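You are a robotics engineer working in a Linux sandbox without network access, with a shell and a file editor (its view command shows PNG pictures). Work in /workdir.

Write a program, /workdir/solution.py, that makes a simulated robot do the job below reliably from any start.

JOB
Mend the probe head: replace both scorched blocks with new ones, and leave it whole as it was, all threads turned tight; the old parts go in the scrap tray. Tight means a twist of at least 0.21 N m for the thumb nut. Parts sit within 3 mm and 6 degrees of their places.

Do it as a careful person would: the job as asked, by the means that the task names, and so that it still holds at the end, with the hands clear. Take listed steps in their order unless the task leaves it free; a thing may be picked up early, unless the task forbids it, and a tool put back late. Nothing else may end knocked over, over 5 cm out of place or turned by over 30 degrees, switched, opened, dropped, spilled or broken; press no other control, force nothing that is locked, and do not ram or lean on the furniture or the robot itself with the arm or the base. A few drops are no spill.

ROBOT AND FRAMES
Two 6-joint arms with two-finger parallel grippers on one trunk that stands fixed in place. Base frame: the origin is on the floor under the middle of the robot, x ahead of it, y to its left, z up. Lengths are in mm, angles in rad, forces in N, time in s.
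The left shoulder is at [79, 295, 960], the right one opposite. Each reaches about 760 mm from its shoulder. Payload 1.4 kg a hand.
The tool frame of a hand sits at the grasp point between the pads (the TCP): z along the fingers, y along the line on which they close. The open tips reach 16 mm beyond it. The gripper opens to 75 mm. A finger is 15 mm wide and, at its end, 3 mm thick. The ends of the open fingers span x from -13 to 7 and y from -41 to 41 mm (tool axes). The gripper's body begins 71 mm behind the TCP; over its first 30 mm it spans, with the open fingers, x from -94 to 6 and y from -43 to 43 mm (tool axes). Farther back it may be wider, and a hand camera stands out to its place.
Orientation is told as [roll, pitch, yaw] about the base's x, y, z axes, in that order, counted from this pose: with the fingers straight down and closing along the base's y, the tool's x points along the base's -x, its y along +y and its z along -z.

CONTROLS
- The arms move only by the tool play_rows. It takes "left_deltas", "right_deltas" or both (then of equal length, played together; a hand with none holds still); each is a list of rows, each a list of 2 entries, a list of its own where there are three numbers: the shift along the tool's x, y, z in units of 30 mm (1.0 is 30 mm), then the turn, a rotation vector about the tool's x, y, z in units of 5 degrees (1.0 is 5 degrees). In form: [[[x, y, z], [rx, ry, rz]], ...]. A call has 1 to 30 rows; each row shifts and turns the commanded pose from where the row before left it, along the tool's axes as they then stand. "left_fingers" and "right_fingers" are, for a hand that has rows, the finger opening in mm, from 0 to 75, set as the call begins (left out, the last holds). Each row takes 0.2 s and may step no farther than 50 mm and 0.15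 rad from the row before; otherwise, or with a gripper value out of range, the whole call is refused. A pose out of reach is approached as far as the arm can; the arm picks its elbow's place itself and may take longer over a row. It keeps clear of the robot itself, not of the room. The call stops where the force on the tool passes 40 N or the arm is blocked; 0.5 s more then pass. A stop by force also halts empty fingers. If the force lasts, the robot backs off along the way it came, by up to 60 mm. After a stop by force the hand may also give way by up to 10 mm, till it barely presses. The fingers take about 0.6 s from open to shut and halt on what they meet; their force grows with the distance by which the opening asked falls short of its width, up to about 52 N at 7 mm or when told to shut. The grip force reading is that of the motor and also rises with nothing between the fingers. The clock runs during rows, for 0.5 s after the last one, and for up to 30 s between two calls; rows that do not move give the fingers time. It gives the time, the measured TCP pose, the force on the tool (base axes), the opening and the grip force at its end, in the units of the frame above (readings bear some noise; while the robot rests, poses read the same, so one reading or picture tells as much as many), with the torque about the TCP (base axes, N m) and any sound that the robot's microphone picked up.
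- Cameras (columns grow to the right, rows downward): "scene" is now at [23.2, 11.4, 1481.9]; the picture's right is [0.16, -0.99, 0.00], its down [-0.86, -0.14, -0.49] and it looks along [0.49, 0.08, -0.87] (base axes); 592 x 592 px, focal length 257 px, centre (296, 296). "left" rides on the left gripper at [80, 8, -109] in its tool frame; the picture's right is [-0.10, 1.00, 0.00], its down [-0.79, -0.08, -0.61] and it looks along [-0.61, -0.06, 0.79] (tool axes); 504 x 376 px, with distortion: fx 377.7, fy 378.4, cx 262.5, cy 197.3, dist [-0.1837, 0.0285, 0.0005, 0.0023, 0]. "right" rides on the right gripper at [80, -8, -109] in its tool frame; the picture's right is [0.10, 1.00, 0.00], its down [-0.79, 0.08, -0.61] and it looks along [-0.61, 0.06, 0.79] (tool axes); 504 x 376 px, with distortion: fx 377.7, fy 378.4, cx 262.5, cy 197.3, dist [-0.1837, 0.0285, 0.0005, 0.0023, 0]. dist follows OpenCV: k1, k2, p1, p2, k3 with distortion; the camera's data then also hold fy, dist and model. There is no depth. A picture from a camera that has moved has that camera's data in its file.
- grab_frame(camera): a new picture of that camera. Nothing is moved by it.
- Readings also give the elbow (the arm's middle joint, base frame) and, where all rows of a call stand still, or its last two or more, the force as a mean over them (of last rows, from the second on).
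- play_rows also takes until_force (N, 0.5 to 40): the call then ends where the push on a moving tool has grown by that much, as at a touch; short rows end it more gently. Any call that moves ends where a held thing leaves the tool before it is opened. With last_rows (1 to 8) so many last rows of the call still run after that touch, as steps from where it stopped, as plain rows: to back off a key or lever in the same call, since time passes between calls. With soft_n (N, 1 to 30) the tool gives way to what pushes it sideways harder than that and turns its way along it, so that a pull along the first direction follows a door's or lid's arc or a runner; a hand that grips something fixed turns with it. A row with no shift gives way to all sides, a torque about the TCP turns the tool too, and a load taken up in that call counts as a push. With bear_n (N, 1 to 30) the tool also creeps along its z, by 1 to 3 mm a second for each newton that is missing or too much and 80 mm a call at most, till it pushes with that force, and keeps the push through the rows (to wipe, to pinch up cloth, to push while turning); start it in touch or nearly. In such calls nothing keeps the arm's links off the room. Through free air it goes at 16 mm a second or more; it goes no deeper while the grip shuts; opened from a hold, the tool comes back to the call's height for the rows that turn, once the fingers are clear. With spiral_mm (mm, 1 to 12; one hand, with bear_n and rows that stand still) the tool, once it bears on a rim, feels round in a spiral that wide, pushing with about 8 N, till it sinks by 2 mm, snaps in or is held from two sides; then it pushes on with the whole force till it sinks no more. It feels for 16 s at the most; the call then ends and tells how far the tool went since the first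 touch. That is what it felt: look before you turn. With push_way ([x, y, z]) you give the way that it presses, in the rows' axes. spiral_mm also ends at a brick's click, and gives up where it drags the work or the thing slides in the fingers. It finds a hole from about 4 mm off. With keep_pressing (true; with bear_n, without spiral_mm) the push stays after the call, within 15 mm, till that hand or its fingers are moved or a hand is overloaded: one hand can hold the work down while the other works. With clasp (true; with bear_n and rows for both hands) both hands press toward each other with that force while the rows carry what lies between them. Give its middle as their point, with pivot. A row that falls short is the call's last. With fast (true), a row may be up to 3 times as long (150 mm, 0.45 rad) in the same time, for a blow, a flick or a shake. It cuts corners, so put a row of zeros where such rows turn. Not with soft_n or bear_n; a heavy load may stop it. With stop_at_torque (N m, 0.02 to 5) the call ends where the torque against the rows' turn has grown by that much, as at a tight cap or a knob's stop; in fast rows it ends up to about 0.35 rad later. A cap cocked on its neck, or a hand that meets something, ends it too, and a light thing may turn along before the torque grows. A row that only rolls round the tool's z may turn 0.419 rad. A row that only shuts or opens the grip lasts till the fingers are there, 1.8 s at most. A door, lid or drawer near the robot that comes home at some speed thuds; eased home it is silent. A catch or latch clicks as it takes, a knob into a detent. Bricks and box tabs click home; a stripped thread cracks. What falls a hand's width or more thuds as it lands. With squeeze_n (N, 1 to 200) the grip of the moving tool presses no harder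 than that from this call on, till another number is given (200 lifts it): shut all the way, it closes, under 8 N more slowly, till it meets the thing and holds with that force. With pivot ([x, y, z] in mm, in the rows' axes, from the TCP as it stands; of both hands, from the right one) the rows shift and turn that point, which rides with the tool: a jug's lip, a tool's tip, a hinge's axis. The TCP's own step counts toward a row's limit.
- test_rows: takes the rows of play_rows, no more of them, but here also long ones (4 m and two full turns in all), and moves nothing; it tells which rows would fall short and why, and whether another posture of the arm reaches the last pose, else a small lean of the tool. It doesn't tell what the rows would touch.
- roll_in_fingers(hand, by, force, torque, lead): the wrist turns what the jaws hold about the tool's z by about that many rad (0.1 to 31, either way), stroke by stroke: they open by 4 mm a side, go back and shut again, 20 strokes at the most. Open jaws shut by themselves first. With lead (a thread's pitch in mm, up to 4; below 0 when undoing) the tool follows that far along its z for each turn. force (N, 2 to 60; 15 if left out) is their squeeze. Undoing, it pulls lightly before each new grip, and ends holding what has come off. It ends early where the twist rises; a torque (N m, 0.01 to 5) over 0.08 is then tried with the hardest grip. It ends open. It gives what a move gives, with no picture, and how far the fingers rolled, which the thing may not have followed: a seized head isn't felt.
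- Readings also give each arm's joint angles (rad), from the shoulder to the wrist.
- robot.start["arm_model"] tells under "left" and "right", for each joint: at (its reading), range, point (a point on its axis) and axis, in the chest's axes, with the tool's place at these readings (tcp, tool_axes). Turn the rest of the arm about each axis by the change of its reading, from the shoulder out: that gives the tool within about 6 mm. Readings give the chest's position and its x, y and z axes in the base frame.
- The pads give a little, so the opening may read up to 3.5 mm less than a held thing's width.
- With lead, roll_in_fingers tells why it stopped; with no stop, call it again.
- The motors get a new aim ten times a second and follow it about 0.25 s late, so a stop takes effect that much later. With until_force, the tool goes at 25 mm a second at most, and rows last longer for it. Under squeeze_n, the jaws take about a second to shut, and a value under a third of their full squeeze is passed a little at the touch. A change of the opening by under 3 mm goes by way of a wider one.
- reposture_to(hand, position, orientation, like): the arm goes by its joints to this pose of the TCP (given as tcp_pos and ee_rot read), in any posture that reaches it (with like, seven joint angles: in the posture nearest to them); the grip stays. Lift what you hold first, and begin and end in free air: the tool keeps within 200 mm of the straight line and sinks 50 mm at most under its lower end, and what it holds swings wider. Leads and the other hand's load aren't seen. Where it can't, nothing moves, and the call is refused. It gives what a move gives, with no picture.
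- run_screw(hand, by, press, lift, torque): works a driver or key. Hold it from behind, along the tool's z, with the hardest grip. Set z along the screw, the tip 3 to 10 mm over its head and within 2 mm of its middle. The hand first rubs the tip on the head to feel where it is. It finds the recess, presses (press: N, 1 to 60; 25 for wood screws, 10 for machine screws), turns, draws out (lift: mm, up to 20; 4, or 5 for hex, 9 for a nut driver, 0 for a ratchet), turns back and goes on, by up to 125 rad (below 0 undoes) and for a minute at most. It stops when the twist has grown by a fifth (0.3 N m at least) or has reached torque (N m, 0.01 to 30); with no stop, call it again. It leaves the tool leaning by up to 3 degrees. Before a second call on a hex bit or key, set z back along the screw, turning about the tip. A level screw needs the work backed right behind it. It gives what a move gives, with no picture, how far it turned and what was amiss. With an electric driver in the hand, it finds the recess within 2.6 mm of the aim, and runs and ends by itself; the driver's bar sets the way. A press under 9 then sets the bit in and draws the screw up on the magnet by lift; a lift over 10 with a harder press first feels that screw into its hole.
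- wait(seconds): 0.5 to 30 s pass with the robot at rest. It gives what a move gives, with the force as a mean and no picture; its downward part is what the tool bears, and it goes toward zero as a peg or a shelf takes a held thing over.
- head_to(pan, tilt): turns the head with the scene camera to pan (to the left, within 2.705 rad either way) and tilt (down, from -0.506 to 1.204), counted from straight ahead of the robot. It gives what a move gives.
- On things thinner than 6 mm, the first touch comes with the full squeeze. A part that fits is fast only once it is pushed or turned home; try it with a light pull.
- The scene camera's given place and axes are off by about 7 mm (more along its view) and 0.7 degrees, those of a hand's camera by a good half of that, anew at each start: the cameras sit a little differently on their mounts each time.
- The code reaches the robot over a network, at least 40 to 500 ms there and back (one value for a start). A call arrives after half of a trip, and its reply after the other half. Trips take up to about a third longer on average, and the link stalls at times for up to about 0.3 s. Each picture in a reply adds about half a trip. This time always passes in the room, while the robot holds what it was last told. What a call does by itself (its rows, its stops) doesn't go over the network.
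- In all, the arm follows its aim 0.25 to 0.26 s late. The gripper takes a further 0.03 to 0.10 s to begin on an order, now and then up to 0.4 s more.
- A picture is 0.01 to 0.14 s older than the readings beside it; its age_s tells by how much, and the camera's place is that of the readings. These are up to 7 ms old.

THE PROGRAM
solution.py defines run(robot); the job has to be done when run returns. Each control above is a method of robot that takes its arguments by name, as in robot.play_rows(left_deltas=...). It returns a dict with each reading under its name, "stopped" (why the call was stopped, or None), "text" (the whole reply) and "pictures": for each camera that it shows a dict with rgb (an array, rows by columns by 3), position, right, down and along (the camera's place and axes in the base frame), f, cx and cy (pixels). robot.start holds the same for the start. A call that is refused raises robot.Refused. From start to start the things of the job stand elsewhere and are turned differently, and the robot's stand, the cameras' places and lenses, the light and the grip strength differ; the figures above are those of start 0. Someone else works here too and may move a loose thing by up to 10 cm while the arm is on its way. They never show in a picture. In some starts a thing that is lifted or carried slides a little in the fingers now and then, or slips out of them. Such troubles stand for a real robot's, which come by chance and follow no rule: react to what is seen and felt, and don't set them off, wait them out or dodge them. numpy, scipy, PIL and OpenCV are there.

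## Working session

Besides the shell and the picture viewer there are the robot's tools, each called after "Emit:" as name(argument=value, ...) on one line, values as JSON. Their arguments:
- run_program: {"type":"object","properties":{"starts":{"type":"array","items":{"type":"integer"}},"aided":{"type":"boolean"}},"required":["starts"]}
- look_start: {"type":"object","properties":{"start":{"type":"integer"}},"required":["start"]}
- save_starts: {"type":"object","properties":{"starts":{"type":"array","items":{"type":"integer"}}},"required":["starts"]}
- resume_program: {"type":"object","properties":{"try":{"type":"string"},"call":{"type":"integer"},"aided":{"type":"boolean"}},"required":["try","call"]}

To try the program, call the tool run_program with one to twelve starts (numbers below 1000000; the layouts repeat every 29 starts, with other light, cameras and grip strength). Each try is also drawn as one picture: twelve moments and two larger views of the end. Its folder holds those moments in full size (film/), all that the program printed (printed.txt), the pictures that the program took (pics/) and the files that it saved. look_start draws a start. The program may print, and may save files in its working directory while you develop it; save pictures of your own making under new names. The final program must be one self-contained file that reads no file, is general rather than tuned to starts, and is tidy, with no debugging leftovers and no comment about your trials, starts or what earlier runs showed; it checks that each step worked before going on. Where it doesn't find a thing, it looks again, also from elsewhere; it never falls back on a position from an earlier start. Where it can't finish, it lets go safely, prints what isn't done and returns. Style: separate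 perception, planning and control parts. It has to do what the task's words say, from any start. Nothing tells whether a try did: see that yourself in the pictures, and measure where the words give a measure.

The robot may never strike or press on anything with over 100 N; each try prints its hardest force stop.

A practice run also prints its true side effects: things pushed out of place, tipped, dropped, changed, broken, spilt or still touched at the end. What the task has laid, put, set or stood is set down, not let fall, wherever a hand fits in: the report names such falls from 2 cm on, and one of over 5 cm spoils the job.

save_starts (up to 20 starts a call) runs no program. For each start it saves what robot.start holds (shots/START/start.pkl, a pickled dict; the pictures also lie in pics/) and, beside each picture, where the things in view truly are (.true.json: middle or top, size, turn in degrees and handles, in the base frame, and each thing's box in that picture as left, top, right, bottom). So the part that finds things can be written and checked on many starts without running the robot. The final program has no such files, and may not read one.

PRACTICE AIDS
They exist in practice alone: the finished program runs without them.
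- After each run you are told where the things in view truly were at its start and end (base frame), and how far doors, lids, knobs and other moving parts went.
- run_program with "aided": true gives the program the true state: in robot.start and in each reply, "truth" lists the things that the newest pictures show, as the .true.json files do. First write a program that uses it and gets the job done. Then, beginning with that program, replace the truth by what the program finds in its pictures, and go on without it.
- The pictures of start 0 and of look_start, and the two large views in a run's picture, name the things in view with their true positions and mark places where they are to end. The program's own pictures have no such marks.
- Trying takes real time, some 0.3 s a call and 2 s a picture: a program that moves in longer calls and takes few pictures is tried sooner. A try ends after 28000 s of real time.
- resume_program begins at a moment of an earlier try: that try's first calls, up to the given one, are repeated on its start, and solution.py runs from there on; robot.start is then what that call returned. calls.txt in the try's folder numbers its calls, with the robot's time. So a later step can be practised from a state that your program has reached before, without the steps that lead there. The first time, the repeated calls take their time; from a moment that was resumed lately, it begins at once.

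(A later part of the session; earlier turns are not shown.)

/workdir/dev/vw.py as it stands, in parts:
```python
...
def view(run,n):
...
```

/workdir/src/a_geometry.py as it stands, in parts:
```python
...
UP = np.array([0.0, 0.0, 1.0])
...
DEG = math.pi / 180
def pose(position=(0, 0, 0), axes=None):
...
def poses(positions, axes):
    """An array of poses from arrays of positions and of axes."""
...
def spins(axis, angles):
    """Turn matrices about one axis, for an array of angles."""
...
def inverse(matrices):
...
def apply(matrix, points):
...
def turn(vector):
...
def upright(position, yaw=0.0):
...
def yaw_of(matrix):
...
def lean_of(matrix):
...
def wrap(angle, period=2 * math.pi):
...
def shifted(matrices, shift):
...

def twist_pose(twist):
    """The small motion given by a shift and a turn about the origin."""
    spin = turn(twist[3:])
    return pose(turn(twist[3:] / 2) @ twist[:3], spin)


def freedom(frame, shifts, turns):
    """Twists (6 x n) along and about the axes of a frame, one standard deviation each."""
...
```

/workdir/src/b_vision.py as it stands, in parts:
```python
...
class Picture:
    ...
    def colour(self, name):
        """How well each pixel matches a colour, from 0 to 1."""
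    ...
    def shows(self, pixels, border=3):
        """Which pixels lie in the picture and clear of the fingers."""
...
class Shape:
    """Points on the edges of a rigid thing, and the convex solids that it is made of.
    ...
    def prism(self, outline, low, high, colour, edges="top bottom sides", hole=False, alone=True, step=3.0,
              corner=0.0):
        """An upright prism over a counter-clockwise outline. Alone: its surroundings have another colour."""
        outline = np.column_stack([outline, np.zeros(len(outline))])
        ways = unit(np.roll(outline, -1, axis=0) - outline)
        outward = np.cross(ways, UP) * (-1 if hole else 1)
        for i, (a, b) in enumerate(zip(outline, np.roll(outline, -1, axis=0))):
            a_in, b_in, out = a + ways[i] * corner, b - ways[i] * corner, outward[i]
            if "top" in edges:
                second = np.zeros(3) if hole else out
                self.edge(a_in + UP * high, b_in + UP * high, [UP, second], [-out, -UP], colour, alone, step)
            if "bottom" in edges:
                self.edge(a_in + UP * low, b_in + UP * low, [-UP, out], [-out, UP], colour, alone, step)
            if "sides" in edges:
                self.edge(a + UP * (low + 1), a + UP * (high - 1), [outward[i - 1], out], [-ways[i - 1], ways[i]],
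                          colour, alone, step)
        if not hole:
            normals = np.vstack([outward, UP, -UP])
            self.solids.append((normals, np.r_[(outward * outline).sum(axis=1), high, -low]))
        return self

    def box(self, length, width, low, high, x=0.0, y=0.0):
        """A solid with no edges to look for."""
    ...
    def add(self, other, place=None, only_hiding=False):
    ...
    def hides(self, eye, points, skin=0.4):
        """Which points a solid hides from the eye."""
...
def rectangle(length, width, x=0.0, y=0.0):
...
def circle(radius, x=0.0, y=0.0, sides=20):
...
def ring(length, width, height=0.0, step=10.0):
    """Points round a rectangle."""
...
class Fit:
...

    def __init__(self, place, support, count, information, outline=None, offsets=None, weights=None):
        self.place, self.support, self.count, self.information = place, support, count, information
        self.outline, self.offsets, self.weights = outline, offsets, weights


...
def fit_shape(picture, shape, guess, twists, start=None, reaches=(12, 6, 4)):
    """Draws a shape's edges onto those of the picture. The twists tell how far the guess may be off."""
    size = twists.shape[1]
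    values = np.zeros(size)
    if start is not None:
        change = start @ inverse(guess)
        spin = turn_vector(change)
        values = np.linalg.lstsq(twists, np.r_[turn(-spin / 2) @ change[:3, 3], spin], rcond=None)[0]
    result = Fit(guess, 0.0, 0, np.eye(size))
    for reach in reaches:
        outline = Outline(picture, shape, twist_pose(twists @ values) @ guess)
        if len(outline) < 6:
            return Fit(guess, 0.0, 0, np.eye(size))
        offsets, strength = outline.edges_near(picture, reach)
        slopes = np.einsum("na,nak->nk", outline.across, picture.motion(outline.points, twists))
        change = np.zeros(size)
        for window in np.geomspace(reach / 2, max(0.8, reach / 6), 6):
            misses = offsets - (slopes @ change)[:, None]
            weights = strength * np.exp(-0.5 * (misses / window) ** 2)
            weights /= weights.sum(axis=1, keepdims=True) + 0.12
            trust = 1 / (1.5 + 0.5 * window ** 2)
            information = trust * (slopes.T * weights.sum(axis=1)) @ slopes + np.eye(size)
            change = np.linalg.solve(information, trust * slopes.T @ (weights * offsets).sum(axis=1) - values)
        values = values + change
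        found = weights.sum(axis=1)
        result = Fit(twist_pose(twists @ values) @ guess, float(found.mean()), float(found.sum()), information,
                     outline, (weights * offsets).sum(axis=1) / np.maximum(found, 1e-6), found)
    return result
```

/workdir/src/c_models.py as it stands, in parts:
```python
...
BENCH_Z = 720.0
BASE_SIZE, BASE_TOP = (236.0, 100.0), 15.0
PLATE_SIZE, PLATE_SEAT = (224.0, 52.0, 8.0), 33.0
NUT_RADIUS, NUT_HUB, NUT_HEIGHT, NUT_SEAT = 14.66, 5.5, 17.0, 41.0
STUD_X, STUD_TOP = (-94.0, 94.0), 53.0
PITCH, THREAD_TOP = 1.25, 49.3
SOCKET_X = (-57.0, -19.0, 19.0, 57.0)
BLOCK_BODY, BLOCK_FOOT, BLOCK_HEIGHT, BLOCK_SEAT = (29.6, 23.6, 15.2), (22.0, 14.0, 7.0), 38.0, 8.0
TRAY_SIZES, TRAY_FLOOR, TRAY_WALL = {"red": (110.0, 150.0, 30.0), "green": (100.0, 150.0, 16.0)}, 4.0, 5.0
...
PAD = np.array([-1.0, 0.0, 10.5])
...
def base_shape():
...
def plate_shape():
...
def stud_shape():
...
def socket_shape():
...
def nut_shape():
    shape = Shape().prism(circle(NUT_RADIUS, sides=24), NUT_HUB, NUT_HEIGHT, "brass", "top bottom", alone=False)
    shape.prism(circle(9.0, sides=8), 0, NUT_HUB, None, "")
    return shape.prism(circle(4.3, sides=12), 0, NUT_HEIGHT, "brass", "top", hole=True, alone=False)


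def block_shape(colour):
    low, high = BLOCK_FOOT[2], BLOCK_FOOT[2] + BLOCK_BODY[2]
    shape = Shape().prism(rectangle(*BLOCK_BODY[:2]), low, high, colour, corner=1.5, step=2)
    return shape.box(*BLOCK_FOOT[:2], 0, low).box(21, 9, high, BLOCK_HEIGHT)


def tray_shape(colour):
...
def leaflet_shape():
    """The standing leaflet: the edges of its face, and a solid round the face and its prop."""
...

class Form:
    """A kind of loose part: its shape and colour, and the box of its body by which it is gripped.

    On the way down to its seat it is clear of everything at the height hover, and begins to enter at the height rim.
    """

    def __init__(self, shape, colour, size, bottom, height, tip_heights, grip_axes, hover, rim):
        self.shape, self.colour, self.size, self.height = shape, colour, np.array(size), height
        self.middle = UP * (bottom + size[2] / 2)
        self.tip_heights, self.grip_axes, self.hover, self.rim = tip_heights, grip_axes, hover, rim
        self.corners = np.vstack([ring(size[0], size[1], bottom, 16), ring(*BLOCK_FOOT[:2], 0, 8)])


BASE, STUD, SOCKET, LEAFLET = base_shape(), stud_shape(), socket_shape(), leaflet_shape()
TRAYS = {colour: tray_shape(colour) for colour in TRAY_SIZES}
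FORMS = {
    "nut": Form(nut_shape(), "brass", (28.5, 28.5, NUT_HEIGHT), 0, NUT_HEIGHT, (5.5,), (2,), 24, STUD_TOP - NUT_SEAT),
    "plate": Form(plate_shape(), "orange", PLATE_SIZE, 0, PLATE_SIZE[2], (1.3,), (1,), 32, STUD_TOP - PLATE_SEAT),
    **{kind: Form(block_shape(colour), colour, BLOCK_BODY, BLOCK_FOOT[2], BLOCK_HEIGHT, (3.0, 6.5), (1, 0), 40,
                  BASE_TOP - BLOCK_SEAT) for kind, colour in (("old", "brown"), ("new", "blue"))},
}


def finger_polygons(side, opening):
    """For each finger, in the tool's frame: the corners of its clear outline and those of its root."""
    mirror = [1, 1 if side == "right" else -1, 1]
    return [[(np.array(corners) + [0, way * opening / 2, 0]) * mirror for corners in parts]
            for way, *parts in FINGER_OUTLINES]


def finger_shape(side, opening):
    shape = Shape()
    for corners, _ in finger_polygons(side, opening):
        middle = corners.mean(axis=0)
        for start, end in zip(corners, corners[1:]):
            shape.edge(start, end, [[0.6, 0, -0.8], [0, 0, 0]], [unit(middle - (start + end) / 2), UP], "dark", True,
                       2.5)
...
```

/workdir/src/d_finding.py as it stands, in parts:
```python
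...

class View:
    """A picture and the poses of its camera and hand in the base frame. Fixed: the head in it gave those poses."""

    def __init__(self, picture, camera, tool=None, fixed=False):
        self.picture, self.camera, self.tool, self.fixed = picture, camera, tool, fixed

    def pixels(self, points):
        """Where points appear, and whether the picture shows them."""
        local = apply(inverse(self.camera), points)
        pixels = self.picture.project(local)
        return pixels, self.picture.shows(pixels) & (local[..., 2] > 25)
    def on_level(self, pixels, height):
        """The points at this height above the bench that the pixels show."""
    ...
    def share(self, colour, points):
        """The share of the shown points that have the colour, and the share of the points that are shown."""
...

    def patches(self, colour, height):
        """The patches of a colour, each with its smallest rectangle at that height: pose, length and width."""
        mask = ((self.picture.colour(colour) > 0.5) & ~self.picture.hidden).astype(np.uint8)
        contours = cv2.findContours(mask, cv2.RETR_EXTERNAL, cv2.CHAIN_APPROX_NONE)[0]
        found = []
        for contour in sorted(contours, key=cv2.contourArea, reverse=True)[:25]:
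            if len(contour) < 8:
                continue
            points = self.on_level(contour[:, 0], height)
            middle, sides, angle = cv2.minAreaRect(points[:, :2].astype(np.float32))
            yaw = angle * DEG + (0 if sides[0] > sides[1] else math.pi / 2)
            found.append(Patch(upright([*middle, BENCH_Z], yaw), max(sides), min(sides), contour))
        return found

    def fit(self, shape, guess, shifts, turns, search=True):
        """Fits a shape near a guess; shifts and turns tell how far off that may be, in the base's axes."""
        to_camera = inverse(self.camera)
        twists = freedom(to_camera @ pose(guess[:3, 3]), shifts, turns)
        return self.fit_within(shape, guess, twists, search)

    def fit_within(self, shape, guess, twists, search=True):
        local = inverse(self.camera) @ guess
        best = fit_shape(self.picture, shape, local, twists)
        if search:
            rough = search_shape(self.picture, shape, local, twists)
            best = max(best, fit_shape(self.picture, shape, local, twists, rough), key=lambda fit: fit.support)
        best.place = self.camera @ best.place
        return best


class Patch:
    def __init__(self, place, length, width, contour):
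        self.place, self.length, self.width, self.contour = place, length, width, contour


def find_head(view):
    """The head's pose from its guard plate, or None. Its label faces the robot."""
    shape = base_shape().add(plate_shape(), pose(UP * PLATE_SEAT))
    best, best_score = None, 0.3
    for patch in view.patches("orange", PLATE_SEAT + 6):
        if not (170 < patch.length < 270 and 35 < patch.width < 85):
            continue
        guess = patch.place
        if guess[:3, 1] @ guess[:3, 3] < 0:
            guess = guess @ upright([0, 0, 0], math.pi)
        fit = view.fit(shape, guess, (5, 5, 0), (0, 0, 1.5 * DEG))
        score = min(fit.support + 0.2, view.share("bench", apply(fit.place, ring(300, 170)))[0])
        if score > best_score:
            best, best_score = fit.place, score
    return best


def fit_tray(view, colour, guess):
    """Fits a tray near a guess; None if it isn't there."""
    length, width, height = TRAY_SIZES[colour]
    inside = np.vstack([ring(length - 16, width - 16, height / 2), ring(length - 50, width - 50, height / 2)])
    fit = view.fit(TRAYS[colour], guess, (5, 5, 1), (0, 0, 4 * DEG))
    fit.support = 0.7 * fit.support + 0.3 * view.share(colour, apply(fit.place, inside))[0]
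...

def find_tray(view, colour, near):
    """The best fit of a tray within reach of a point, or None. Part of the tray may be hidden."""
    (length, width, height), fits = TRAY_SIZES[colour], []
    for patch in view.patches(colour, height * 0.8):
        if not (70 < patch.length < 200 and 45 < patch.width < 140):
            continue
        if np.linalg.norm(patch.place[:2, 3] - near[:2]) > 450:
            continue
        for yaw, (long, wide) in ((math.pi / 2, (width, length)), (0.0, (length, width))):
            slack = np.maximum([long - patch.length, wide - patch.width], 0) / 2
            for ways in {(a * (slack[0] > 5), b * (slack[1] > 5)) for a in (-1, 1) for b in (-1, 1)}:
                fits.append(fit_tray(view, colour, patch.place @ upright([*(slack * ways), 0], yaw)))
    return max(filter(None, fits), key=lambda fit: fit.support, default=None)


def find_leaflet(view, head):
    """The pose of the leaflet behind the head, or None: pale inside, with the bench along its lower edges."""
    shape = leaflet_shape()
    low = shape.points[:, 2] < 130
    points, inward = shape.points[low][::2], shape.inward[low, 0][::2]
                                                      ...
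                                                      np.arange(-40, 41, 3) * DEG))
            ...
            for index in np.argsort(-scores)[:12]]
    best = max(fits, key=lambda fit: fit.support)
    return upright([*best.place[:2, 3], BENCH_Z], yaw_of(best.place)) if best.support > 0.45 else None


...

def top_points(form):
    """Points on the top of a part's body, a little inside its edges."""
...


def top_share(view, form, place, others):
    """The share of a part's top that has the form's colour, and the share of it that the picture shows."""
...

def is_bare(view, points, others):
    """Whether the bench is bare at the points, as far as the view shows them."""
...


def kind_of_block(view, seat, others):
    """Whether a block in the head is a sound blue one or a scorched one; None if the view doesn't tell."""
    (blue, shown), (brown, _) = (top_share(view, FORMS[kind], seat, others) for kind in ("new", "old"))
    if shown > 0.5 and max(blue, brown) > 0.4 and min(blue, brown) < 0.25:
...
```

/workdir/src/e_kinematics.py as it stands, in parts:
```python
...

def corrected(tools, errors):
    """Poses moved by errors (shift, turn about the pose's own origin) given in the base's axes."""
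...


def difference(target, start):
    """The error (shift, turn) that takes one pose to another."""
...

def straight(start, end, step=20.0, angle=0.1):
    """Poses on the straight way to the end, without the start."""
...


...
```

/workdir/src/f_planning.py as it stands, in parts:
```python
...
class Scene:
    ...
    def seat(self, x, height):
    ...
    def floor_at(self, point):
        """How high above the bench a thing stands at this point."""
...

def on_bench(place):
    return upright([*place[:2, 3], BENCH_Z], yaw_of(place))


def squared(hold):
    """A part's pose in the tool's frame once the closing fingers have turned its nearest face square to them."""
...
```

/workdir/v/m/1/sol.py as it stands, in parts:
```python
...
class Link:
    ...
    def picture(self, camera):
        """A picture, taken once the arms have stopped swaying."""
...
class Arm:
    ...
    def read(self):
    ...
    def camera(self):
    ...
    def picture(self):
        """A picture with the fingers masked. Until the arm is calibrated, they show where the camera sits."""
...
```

View /workdir/v/a.png

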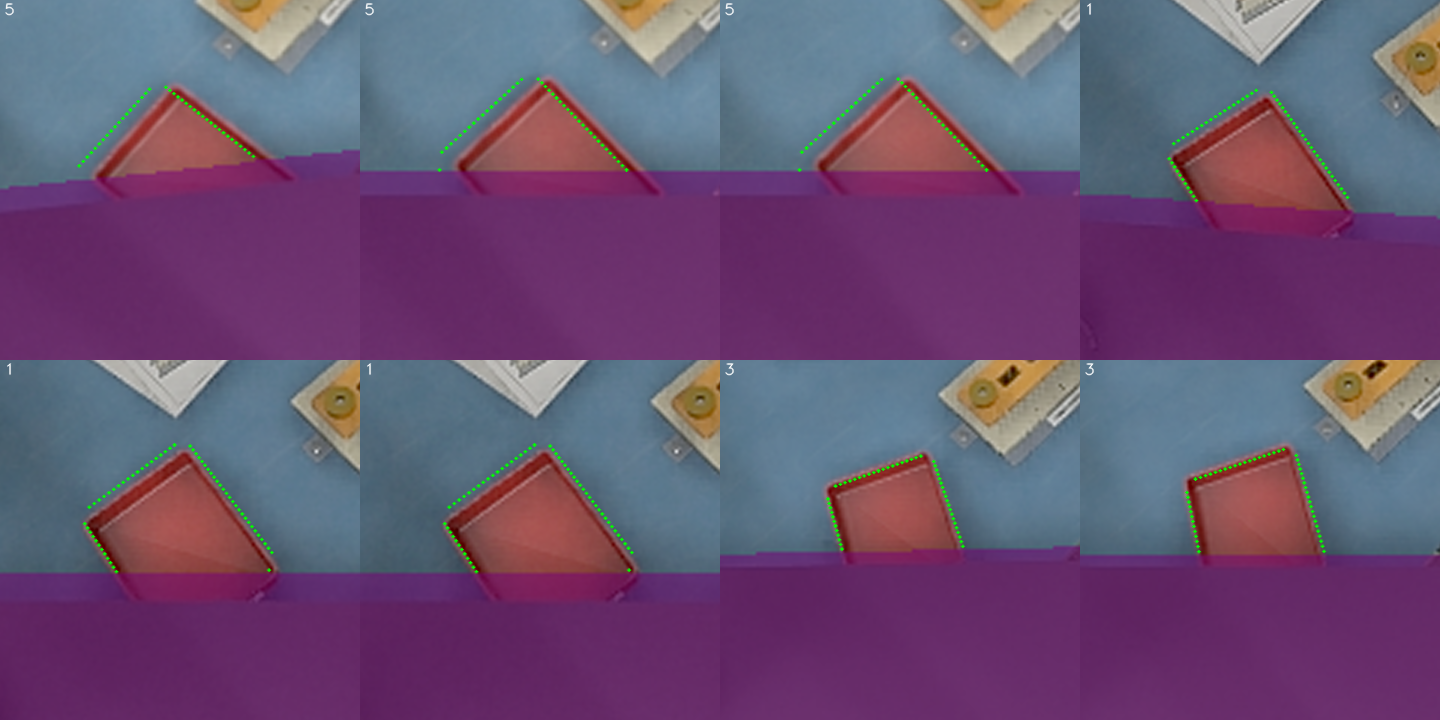

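```bash
cd /workdir; cp -r src old/src_016; python - <<'E'
def sub(p,a,b):
    s=open(p).read();assert s.count(a)==1,(p,a,s.count(a));open(p,'w').write(s.replace(a,b))
def between(p,a,b,new):
    s=open(p).read();i=s.index(a);j=s.index(b,i) if b else len(s);open(p,'w').write(s[:i]+new+s[j:])
p='src/c_models.py'
sub(p,'''    shape.prism(circle(9.0, sides=8), 0, NUT_HUB, None, "")
    return shape.prism(circle(4.3, sides=12), 0, NUT_HEIGHT, "brass", "top", hole=True, alone=False)
''','''    shape.prism(circle(9.0, sides=16), 0, NUT_HUB, "brass", "bottom", alone=False)
    return shape.prism(circle(4.3, sides=12), 0, NUT_HEIGHT, "brass", "top bottom", hole=True, alone=False)
''')
sub(p,"return shape.box(*BLOCK_FOOT[:2], 0, low).box(21, 9, high, BLOCK_HEIGHT)","return shape.box(*BLOCK_FOOT[:2], 0, low).box(*BLOCK_PINS, high, BLOCK_HEIGHT)")
sub(p,"BLOCK_BODY, BLOCK_FOOT, BLOCK_HEIGHT, BLOCK_SEAT = (29.6, 23.6, 15.2), (22.0, 14.0, 7.0), 38.0, 8.0",
"BLOCK_BODY, BLOCK_FOOT, BLOCK_PINS = (29.6, 23.6, 15.2), (22.0, 14.0, 7.0), (21.0, 9.0)\nBLOCK_HEIGHT, BLOCK_SEAT = 38.0, 8.0")
between(p,'class Form:','def finger_polygons','''class Form:
    """A kind of loose part: its shape and colour, and the box of its body by which it is gripped.

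    Its ends are the rectangles (length, width, height) of what stands out below and above the body, and its falls
    the turns (degrees) after which it lies still too. On the way down to its seat it begins to enter at the height rim.
    """

    def __init__(self, shape, colour, size, bottom, ends, falls, tip_heights, grip_axes, rim):
        self.shape, self.colour, self.size = shape, colour, np.array(size)
        self.middle, self.round = UP * (bottom + size[2] / 2), size[0] == size[1]
        self.tip_heights, self.grip_axes, self.rim = tip_heights, grip_axes, rim
        self.corners = np.vstack([ring(*size[:2], bottom + up, 16) for up in (0, size[2])]
                                 + [ring(*end, 12) for end in ends])
        self.rests = [self.resting(turn(np.array(fall) * DEG)) for fall in ((0, 0, 0), *falls)]

    def resting(self, axes):
        """The pose with these axes that rests on the level z = 0, with the body's middle over the origin."""
        return pose(-(axes @ self.middle) * [1, 1, 0] - UP * (self.corners @ axes[2]).min(), axes)


BASE, STUD, SOCKET, LEAFLET = base_shape(), stud_shape(), socket_shape(), leaflet_shape()
TRAYS = {colour: tray_shape(colour) for colour in TRAY_SIZES}
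FORMS = {
    "nut": Form(nut_shape(), "brass", (28.5, 28.5, NUT_HEIGHT - NUT_HUB), NUT_HUB, ends=[(18, 18, 0)],
                falls=[(0, 45, 0), (0, 90, 0), (0, 180, 0)], tip_heights=(0.0, 3.5, 8.0), grip_axes=(1,),
                rim=STUD_TOP - THREAD_TOP),
    "plate": Form(plate_shape(), "orange", PLATE_SIZE, 0, ends=[], falls=[], tip_heights=(1.3, 3.0), grip_axes=(1,),
                  rim=STUD_TOP - PLATE_SEAT),
    **{kind: Form(block_shape(colour), colour, BLOCK_BODY, BLOCK_FOOT[2],
                  ends=[(*BLOCK_FOOT[:2], 0), (*BLOCK_PINS, BLOCK_HEIGHT)],
                  falls=[(55, 0, 0), (0, 61, 0), (90, 0, 0), (0, 90, 0)], tip_heights=(4.0, 7.0), grip_axes=(1, 0),
                  rim=BASE_TOP - BLOCK_SEAT) for kind, colour in (("old", "brown"), ("new", "blue"))},
}


''')
p='src/b_vision.py'
sub(p,'''            if "top" in edges:
                second = np.zeros(3) if hole else out
''','''            second = np.zeros(3) if hole else out
            if "top" in edges:
''')
sub(p,"[-UP, out], [-out, UP], colour","[-UP, second], [-out, UP], colour")

p='src/d_finding.py'
between(p,'    def patches(self','    def fit(self','''    def patches(self, colour, heights):
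        """The patches of a colour, each laid on the levels at these heights."""
        match = self.picture.colour(colour)
        mask = (match > 0.5) & ~self.picture.hidden
        if colour == "brass":
            mask &= match > self.picture.colour("orange")
        contours = cv2.findContours(mask.astype(np.uint8), cv2.RETR_EXTERNAL, cv2.CHAIN_APPROX_NONE)[0]
        return [[Patch(self.on_level(contour[:, 0], height)) for height in heights]
                for contour in sorted(contours, key=cv2.contourArea, reverse=True)[:25] if len(contour) >= 8]

''')
between(p,'class Patch:','def find_head','''class Patch:
    """The hull of a patch of colour, with the pose on the bench, the length and the width of its smallest rectangle."""

    def __init__(self, points):
        self.hull = cv2.convexHull(points[:, :2].astype(np.float32))[:, 0]
        middle, sides, angle = cv2.minAreaRect(self.hull)
        self.place = upright([*middle, BENCH_Z], angle * DEG + (0 if sides[0] > sides[1] else math.pi / 2))
        self.length, self.width = max(sides), min(sides)

    def covers(self, size):
        """Poses of a rectangle of this size that covers the patch and lies along one of its longest sides."""
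        corners = cv2.approxPolyDP(self.hull, 5, True)[:, 0]
        yaws = []
        for side in sorted(np.roll(corners, -1, axis=0) - corners, key=np.linalg.norm, reverse=True)[:3]:
            yaw = math.atan2(side[1], side[0])
            if all(abs(wrap(yaw - other, math.pi / 2)) > 8 * DEG for other in yaws):
                yaws += [yaw, yaw + math.pi / 2]
        for yaw in yaws:
            frame = upright([0, 0, BENCH_Z], yaw)
            flat = self.hull @ frame[:2, :2]
            slack = (np.array(size) - np.ptp(flat, axis=0)) / 2
            if slack.min() > -12:
                for ways in {(a * (slack[0] > 5), b * (slack[1] > 5)) for a in (-1, 1) for b in (-1, 1)}:
                    yield frame @ pose([*(flat.max(axis=0) + flat.min(axis=0)) / 2 + slack * ways, 0])


''')
sub(p,'for patch in view.patches("orange", PLATE_SEAT + 6):','for patch, in view.patches("orange", [PLATE_SEAT + 6]):')
between(p,'def find_tray','def find_leaflet','''def find_tray(view, colour, near):
    """The best fit of a tray within reach of a point, or None. Part of the tray may be hidden."""
    *size, height = TRAY_SIZES[colour]
    fits = [fit_tray(view, colour, guess) for patch, in view.patches(colour, [height * 0.8])
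            if patch.length > 70 and patch.width > 40 and np.linalg.norm(patch.place[:2, 3] - near[:2]) < 450
            for guess in patch.covers(size)]
    return best_fit(fits)


''')
sub(p,'def find_head(view):','''def best_fit(fits):
    return max(filter(None, fits), key=lambda fit: fit.support, default=None)


def find_head(view):''')
sub(p,'''    best = max(fits, key=lambda fit: fit.support)
    return upright([*best.place''','''    best = best_fit(fits)
    return upright([*best.place''')
sub(p,'''            best = max(best, fit_shape(self.picture, shape, local, twists, rough), key=lambda fit: fit.support)
''','''            best = best_fit([best, fit_shape(self.picture, shape, local, twists, rough)])
''')
between(p,'def top_points','def is_bare','''def face_points(form, place):
    """Points at which a picture should show a part's own colour: round its top, or inside it if it has tipped."""
    if lean_of(place) > TIPPED:
        return apply(place, form.middle + np.array(list(itertools.product((-0.3, 0, 0.3), repeat=3))) * form.size)
    top = form.middle[2] + form.size[2] / 2
    if form.round:
        return apply(place, np.column_stack([circle(0.35 * form.size[0]), np.full(20, top)]))
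    return apply(place, ring(form.size[0] - 5, form.size[1] - 5, top, 5))


def face_share(view, form, place, others):
    """The share of a part's face that has the form's colour, and the share of it that the picture shows."""
    points = face_points(form, place)
    open_points = points[~others.hides(view.camera[:3, 3], points)]
    coloured, shown = view.share(form.colour, open_points)
    return coloured, shown * len(open_points) / len(points)


def fit_resting(view, form, guess, others, shift=4.0, yaw=6 * DEG, height=None):
    """Fits a part that rests near a guess, among other solids; None if it isn't there."""
    shape = Shape().add(form.shape).add(others, inverse(guess), only_hiding=True)
    fit = view.fit(shape, guess, (shift, shift, height or (1.2 if view.fixed else 3.0)),
                   (0.3 * DEG, 0.3 * DEG, 0 if form.round and abs(guess[2, 2]) > 0.9 else yaw))
    coloured, shown = face_share(view, form, fit.place, others)
    fit.rise = fit.place[2, 3] - guess[2, 3]
    fit.place = poses(fit.place[:3, 3] - UP * fit.rise, spins(UP, difference(fit.place, guess)[5]) @ guess[:3, :3])
    return fit if fit.support > 0.45 and fit.count > 10 and coloured > 0.5 and shown > 0.3 else None


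def fit_tipped(view, form, spot, others):
    """The best fit of a part that has tipped over at a spot, or None. A block's pins tell its top from its foot."""
    fits = []
    for rest in form.rests[1:]:
        for yaw in np.arange(0, 360 if rest[2, 2] > -0.9 else 1, 30) * DEG:
            fit = fit_resting(view, form, upright(spot, yaw + math.atan2(spot[1], spot[0])) @ rest, others, yaw=10 * DEG)
            if fit and not form.round:
                pins = ring(*BLOCK_PINS, BLOCK_HEIGHT - 7, 1.5)
                top, foot = (view.share("brass", apply(fit.place, each))[0] for each in (pins, 2 * form.middle - pins))
                fit.support += 0.3 * (top - foot)
            fits.append(fit)
    return best_fit(fits)


def fit_perched(view, form, guess, others):
    """Fits a flat part that may lie on top of other things, or None."""
    place = view.fit(form.shape, guess, (8, 8, 10), 5 * DEG).place
    flat = place[2, 3] < BENCH_Z + 5 and lean_of(place) < 2.5 * DEG
    return fit_resting(view, form, on_bench(place) if flat else place, others)


def find_resting(view, form, floor_at, others, tipped=False):
    """Every part of this form that the picture shows at rest. floor_at tells the height that a place has."""
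    found, (length, width, _) = [], form.size
    for patches in view.patches(form.colour, np.array(FLOORS) + form.middle[2] + 3):
        fits = []
        for floor, patch in zip(FLOORS, patches):
            spot = patch.place[:3, 3] + UP * floor
            if not (0.6 * length < patch.length < 1.25 * length + 35 and 0.45 * width < patch.width < 1.25 * width + 25):
                continue
            if length > 2 * width:
                fits.append(fit_perched(view, form, upright(spot, yaw_of(patch.place)), others))
            elif abs(floor_at(spot) - floor) < 2 and not others.hides(view.camera[:3, 3], spot[None] + form.middle)[0]:
                fits += [fit_resting(view, form, upright(spot, yaw_of(patch.place) + angle), others, yaw=10 * DEG)
                         for angle in np.arange(0, 1 if form.round else 180, 30) * DEG]
                fallen = fit_tipped(view, form, spot, others) if tipped else None
                if fallen:
                    fallen.support -= 0.04
                    fits.append(fallen)
        fit = best_fit(fits)
        if fit and all(np.linalg.norm(fit.place[:3, 3] - other.place[:3, 3]) > 15 for other in found):
            found.append(fit)
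    return found


def fit_held(view, form, hold):
    """Fits a part between the fingers, where it can only slide and swing.

    Gives its pose in the tool's frame (None if it isn't seen), and whether it has clearly slid away from the hold.
    """
    pads = inverse(view.camera) @ view.tool @ pose(PAD)
    near, far = (view.fit_within(form.shape, view.tool @ hold,
                                 freedom(pads, (slide, 0.5, slide), np.array([0.8, swing, 0.8]) * DEG))
                 for slide, swing in ((2.2, 1.0), (5.0, 10.0)))
    fit = far if far.support > near.support + 0.08 else near
    seen = fit.support > 0.45 and fit.count > 8
    return inverse(view.tool) @ fit.place if seen else None, seen and fit is far


def nut_rise(view, seat, expected):
    """How far above its seat a nut is on its stud, or None if it isn't there."""
    form = FORMS["nut"]
    fit = view.fit(form.shape, shifted(seat, UP * expected), (0.5, 0.5, 3), 0.2 * DEG)
    there = fit.support > 0.4 and view.share("brass", face_points(form, fit.place))[0] > 0.5
    return max(0.0, fit.place[2, 3] - seat[2, 3]) if there else None


''')
sub(p,"(top_share(view, FORMS[kind]","(face_share(view, FORMS[kind]")
sub(p,'''

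class View:''','''
FLOORS = (0.0, TRAY_FLOOR, PLATE_SIZE[2], BASE_TOP, NUT_SEAT)
TIPPED = 25 * DEG


class View:''')
sub(p,'def best_fit(fits):','''def on_bench(place):
    return upright([*place[:2, 3], BENCH_Z], yaw_of(place))


def best_fit(fits):''')
sub(p,"return upright([*best.place[:2, 3], BENCH_Z], yaw_of(best.place)) if","return on_bench(best.place) if")
sub('src/f_planning.py','''def on_bench(place):
    return upright([*place[:2, 3], BENCH_Z], yaw_of(place))


''','')
# difference / corrected move to geometry
s=open('src/e_kinematics.py').read();i=s.index('def corrected(');j=s.index('def straight(')
blk=s[i:j];open('src/e_kinematics.py','w').write(s[:i]+s[j:])
sub('src/a_geometry.py','def twist_pose(twist):',blk+'def twist_pose(twist):')
sub('src/b_vision.py','''    def __init__(self, place, support, count, information, outline=None, offsets=None, weights=None):
        self.place, self.support, self.count, self.information = place, support, count, information
        self.outline, self.offsets, self.weights = outline, offsets, weights
''','''    def __init__(self, place, support, count, information):
        self.place, self.support, self.count, self.information = place, support, count, information
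        self.rise = 0.0
''')
sub('src/b_vision.py','''float(found.sum()), information,
                     outline, (weights * offsets).sum(axis=1) / np.maximum(found, 1e-6), found)''','''float(found.sum()), information)''')
E
grep -n "hover\|\.height\b\|tip_heights" src/*.py
```

```text
src/b_vision.py:25:        self.height, self.width = self.rgb.shape[:2]
src/b_vision.py:36:        self.hidden = np.zeros((self.height, self.width), bool)
src/b_vision.py:82:        inside = (x >= border) & (y >= border) & (x < self.width - border) & (y < self.height - border)
src/b_vision.py:83:        return inside & ~self.hidden[np.clip(y, 0, self.height - 1), np.clip(x, 0, self.width - 1)]
src/c_models.py:97:    def __init__(self, shape, colour, size, bottom, ends, falls, tip_heights, grip_axes, rim):
src/c_models.py:100:        self.tip_heights, self.grip_axes, self.rim = tip_heights, grip_axes, rim
src/c_models.py:114:                falls=[(0, 45, 0), (0, 90, 0), (0, 180, 0)], tip_heights=(0.0, 3.5, 8.0), grip_axes=(1,),
src/c_models.py:116:    "plate": Form(plate_shape(), "orange", PLATE_SIZE, 0, ends=[], falls=[], tip_heights=(1.3, 3.0), grip_axes=(1,),
src/c_models.py:120:                  falls=[(55, 0, 0), (0, 61, 0), (90, 0, 0), (0, 90, 0)], tip_heights=(4.0, 7.0), grip_axes=(1, 0),
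src/c_models.py:143:    mask = np.zeros((picture.height, picture.width), np.uint8)
src/g_grasps.py:29:    for lift, extra in zip(form.tip_heights, (0, 0.4)):
src/g_grasps.py:106:        return grip_pose(nut_bottom + UP * FORMS["nut"].tip_heights[0], yaw, self.tilt)
src/j_handling.py:43:        above = shifted(grip.tool, UP * (part.form.height - part.form.middle[2] + 4))
src/j_handling.py:46:        stop = arm.nudge(UP * (grip.tool[2, 3] - arm.height() - 0.5), 9, until_force=14)
src/j_handling.py:47:        if stop or arm.height() > grip.tool[2, 3] + 4:
src/j_handling.py:93:            before = arm.height()
src/j_handling.py:95:            if before - arm.height() < 1.2:
src/j_handling.py:104:    def put_down(self, arm, targets, hover, is_free):
src/j_handling.py:115:                self.travel(arm, shifted(place, UP * hover) @ inverse(arm.hold))
src/j_handling.py:121:                self.sink(arm, arm.height() - tool[2, 3], 4)
src/j_handling.py:154:        self.travel(arm, shifted(seat, UP * form.hover) @ inverse(arm.hold))
src/j_handling.py:164:                self.check(arm, arm.nudge(UP * (tool[2, 3] + 1 - arm.height()), 10))
src/j_handling.py:203:            self.check(arm, arm.nudge(UP * (seat[2, 3] + part.form.hover - arm.load_place()[2, 3] - arm.lag()[2]), 8))
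src/k_nuts.py:64:        self.check(arm, arm.nudge(UP * (tool[2, 3] - arm.height()), 9, until_force=14))
src/k_nuts.py:68:        start, command = arm.height(), arm.command
src/k_nuts.py:71:            if stop or arm.height() - start < least:
```

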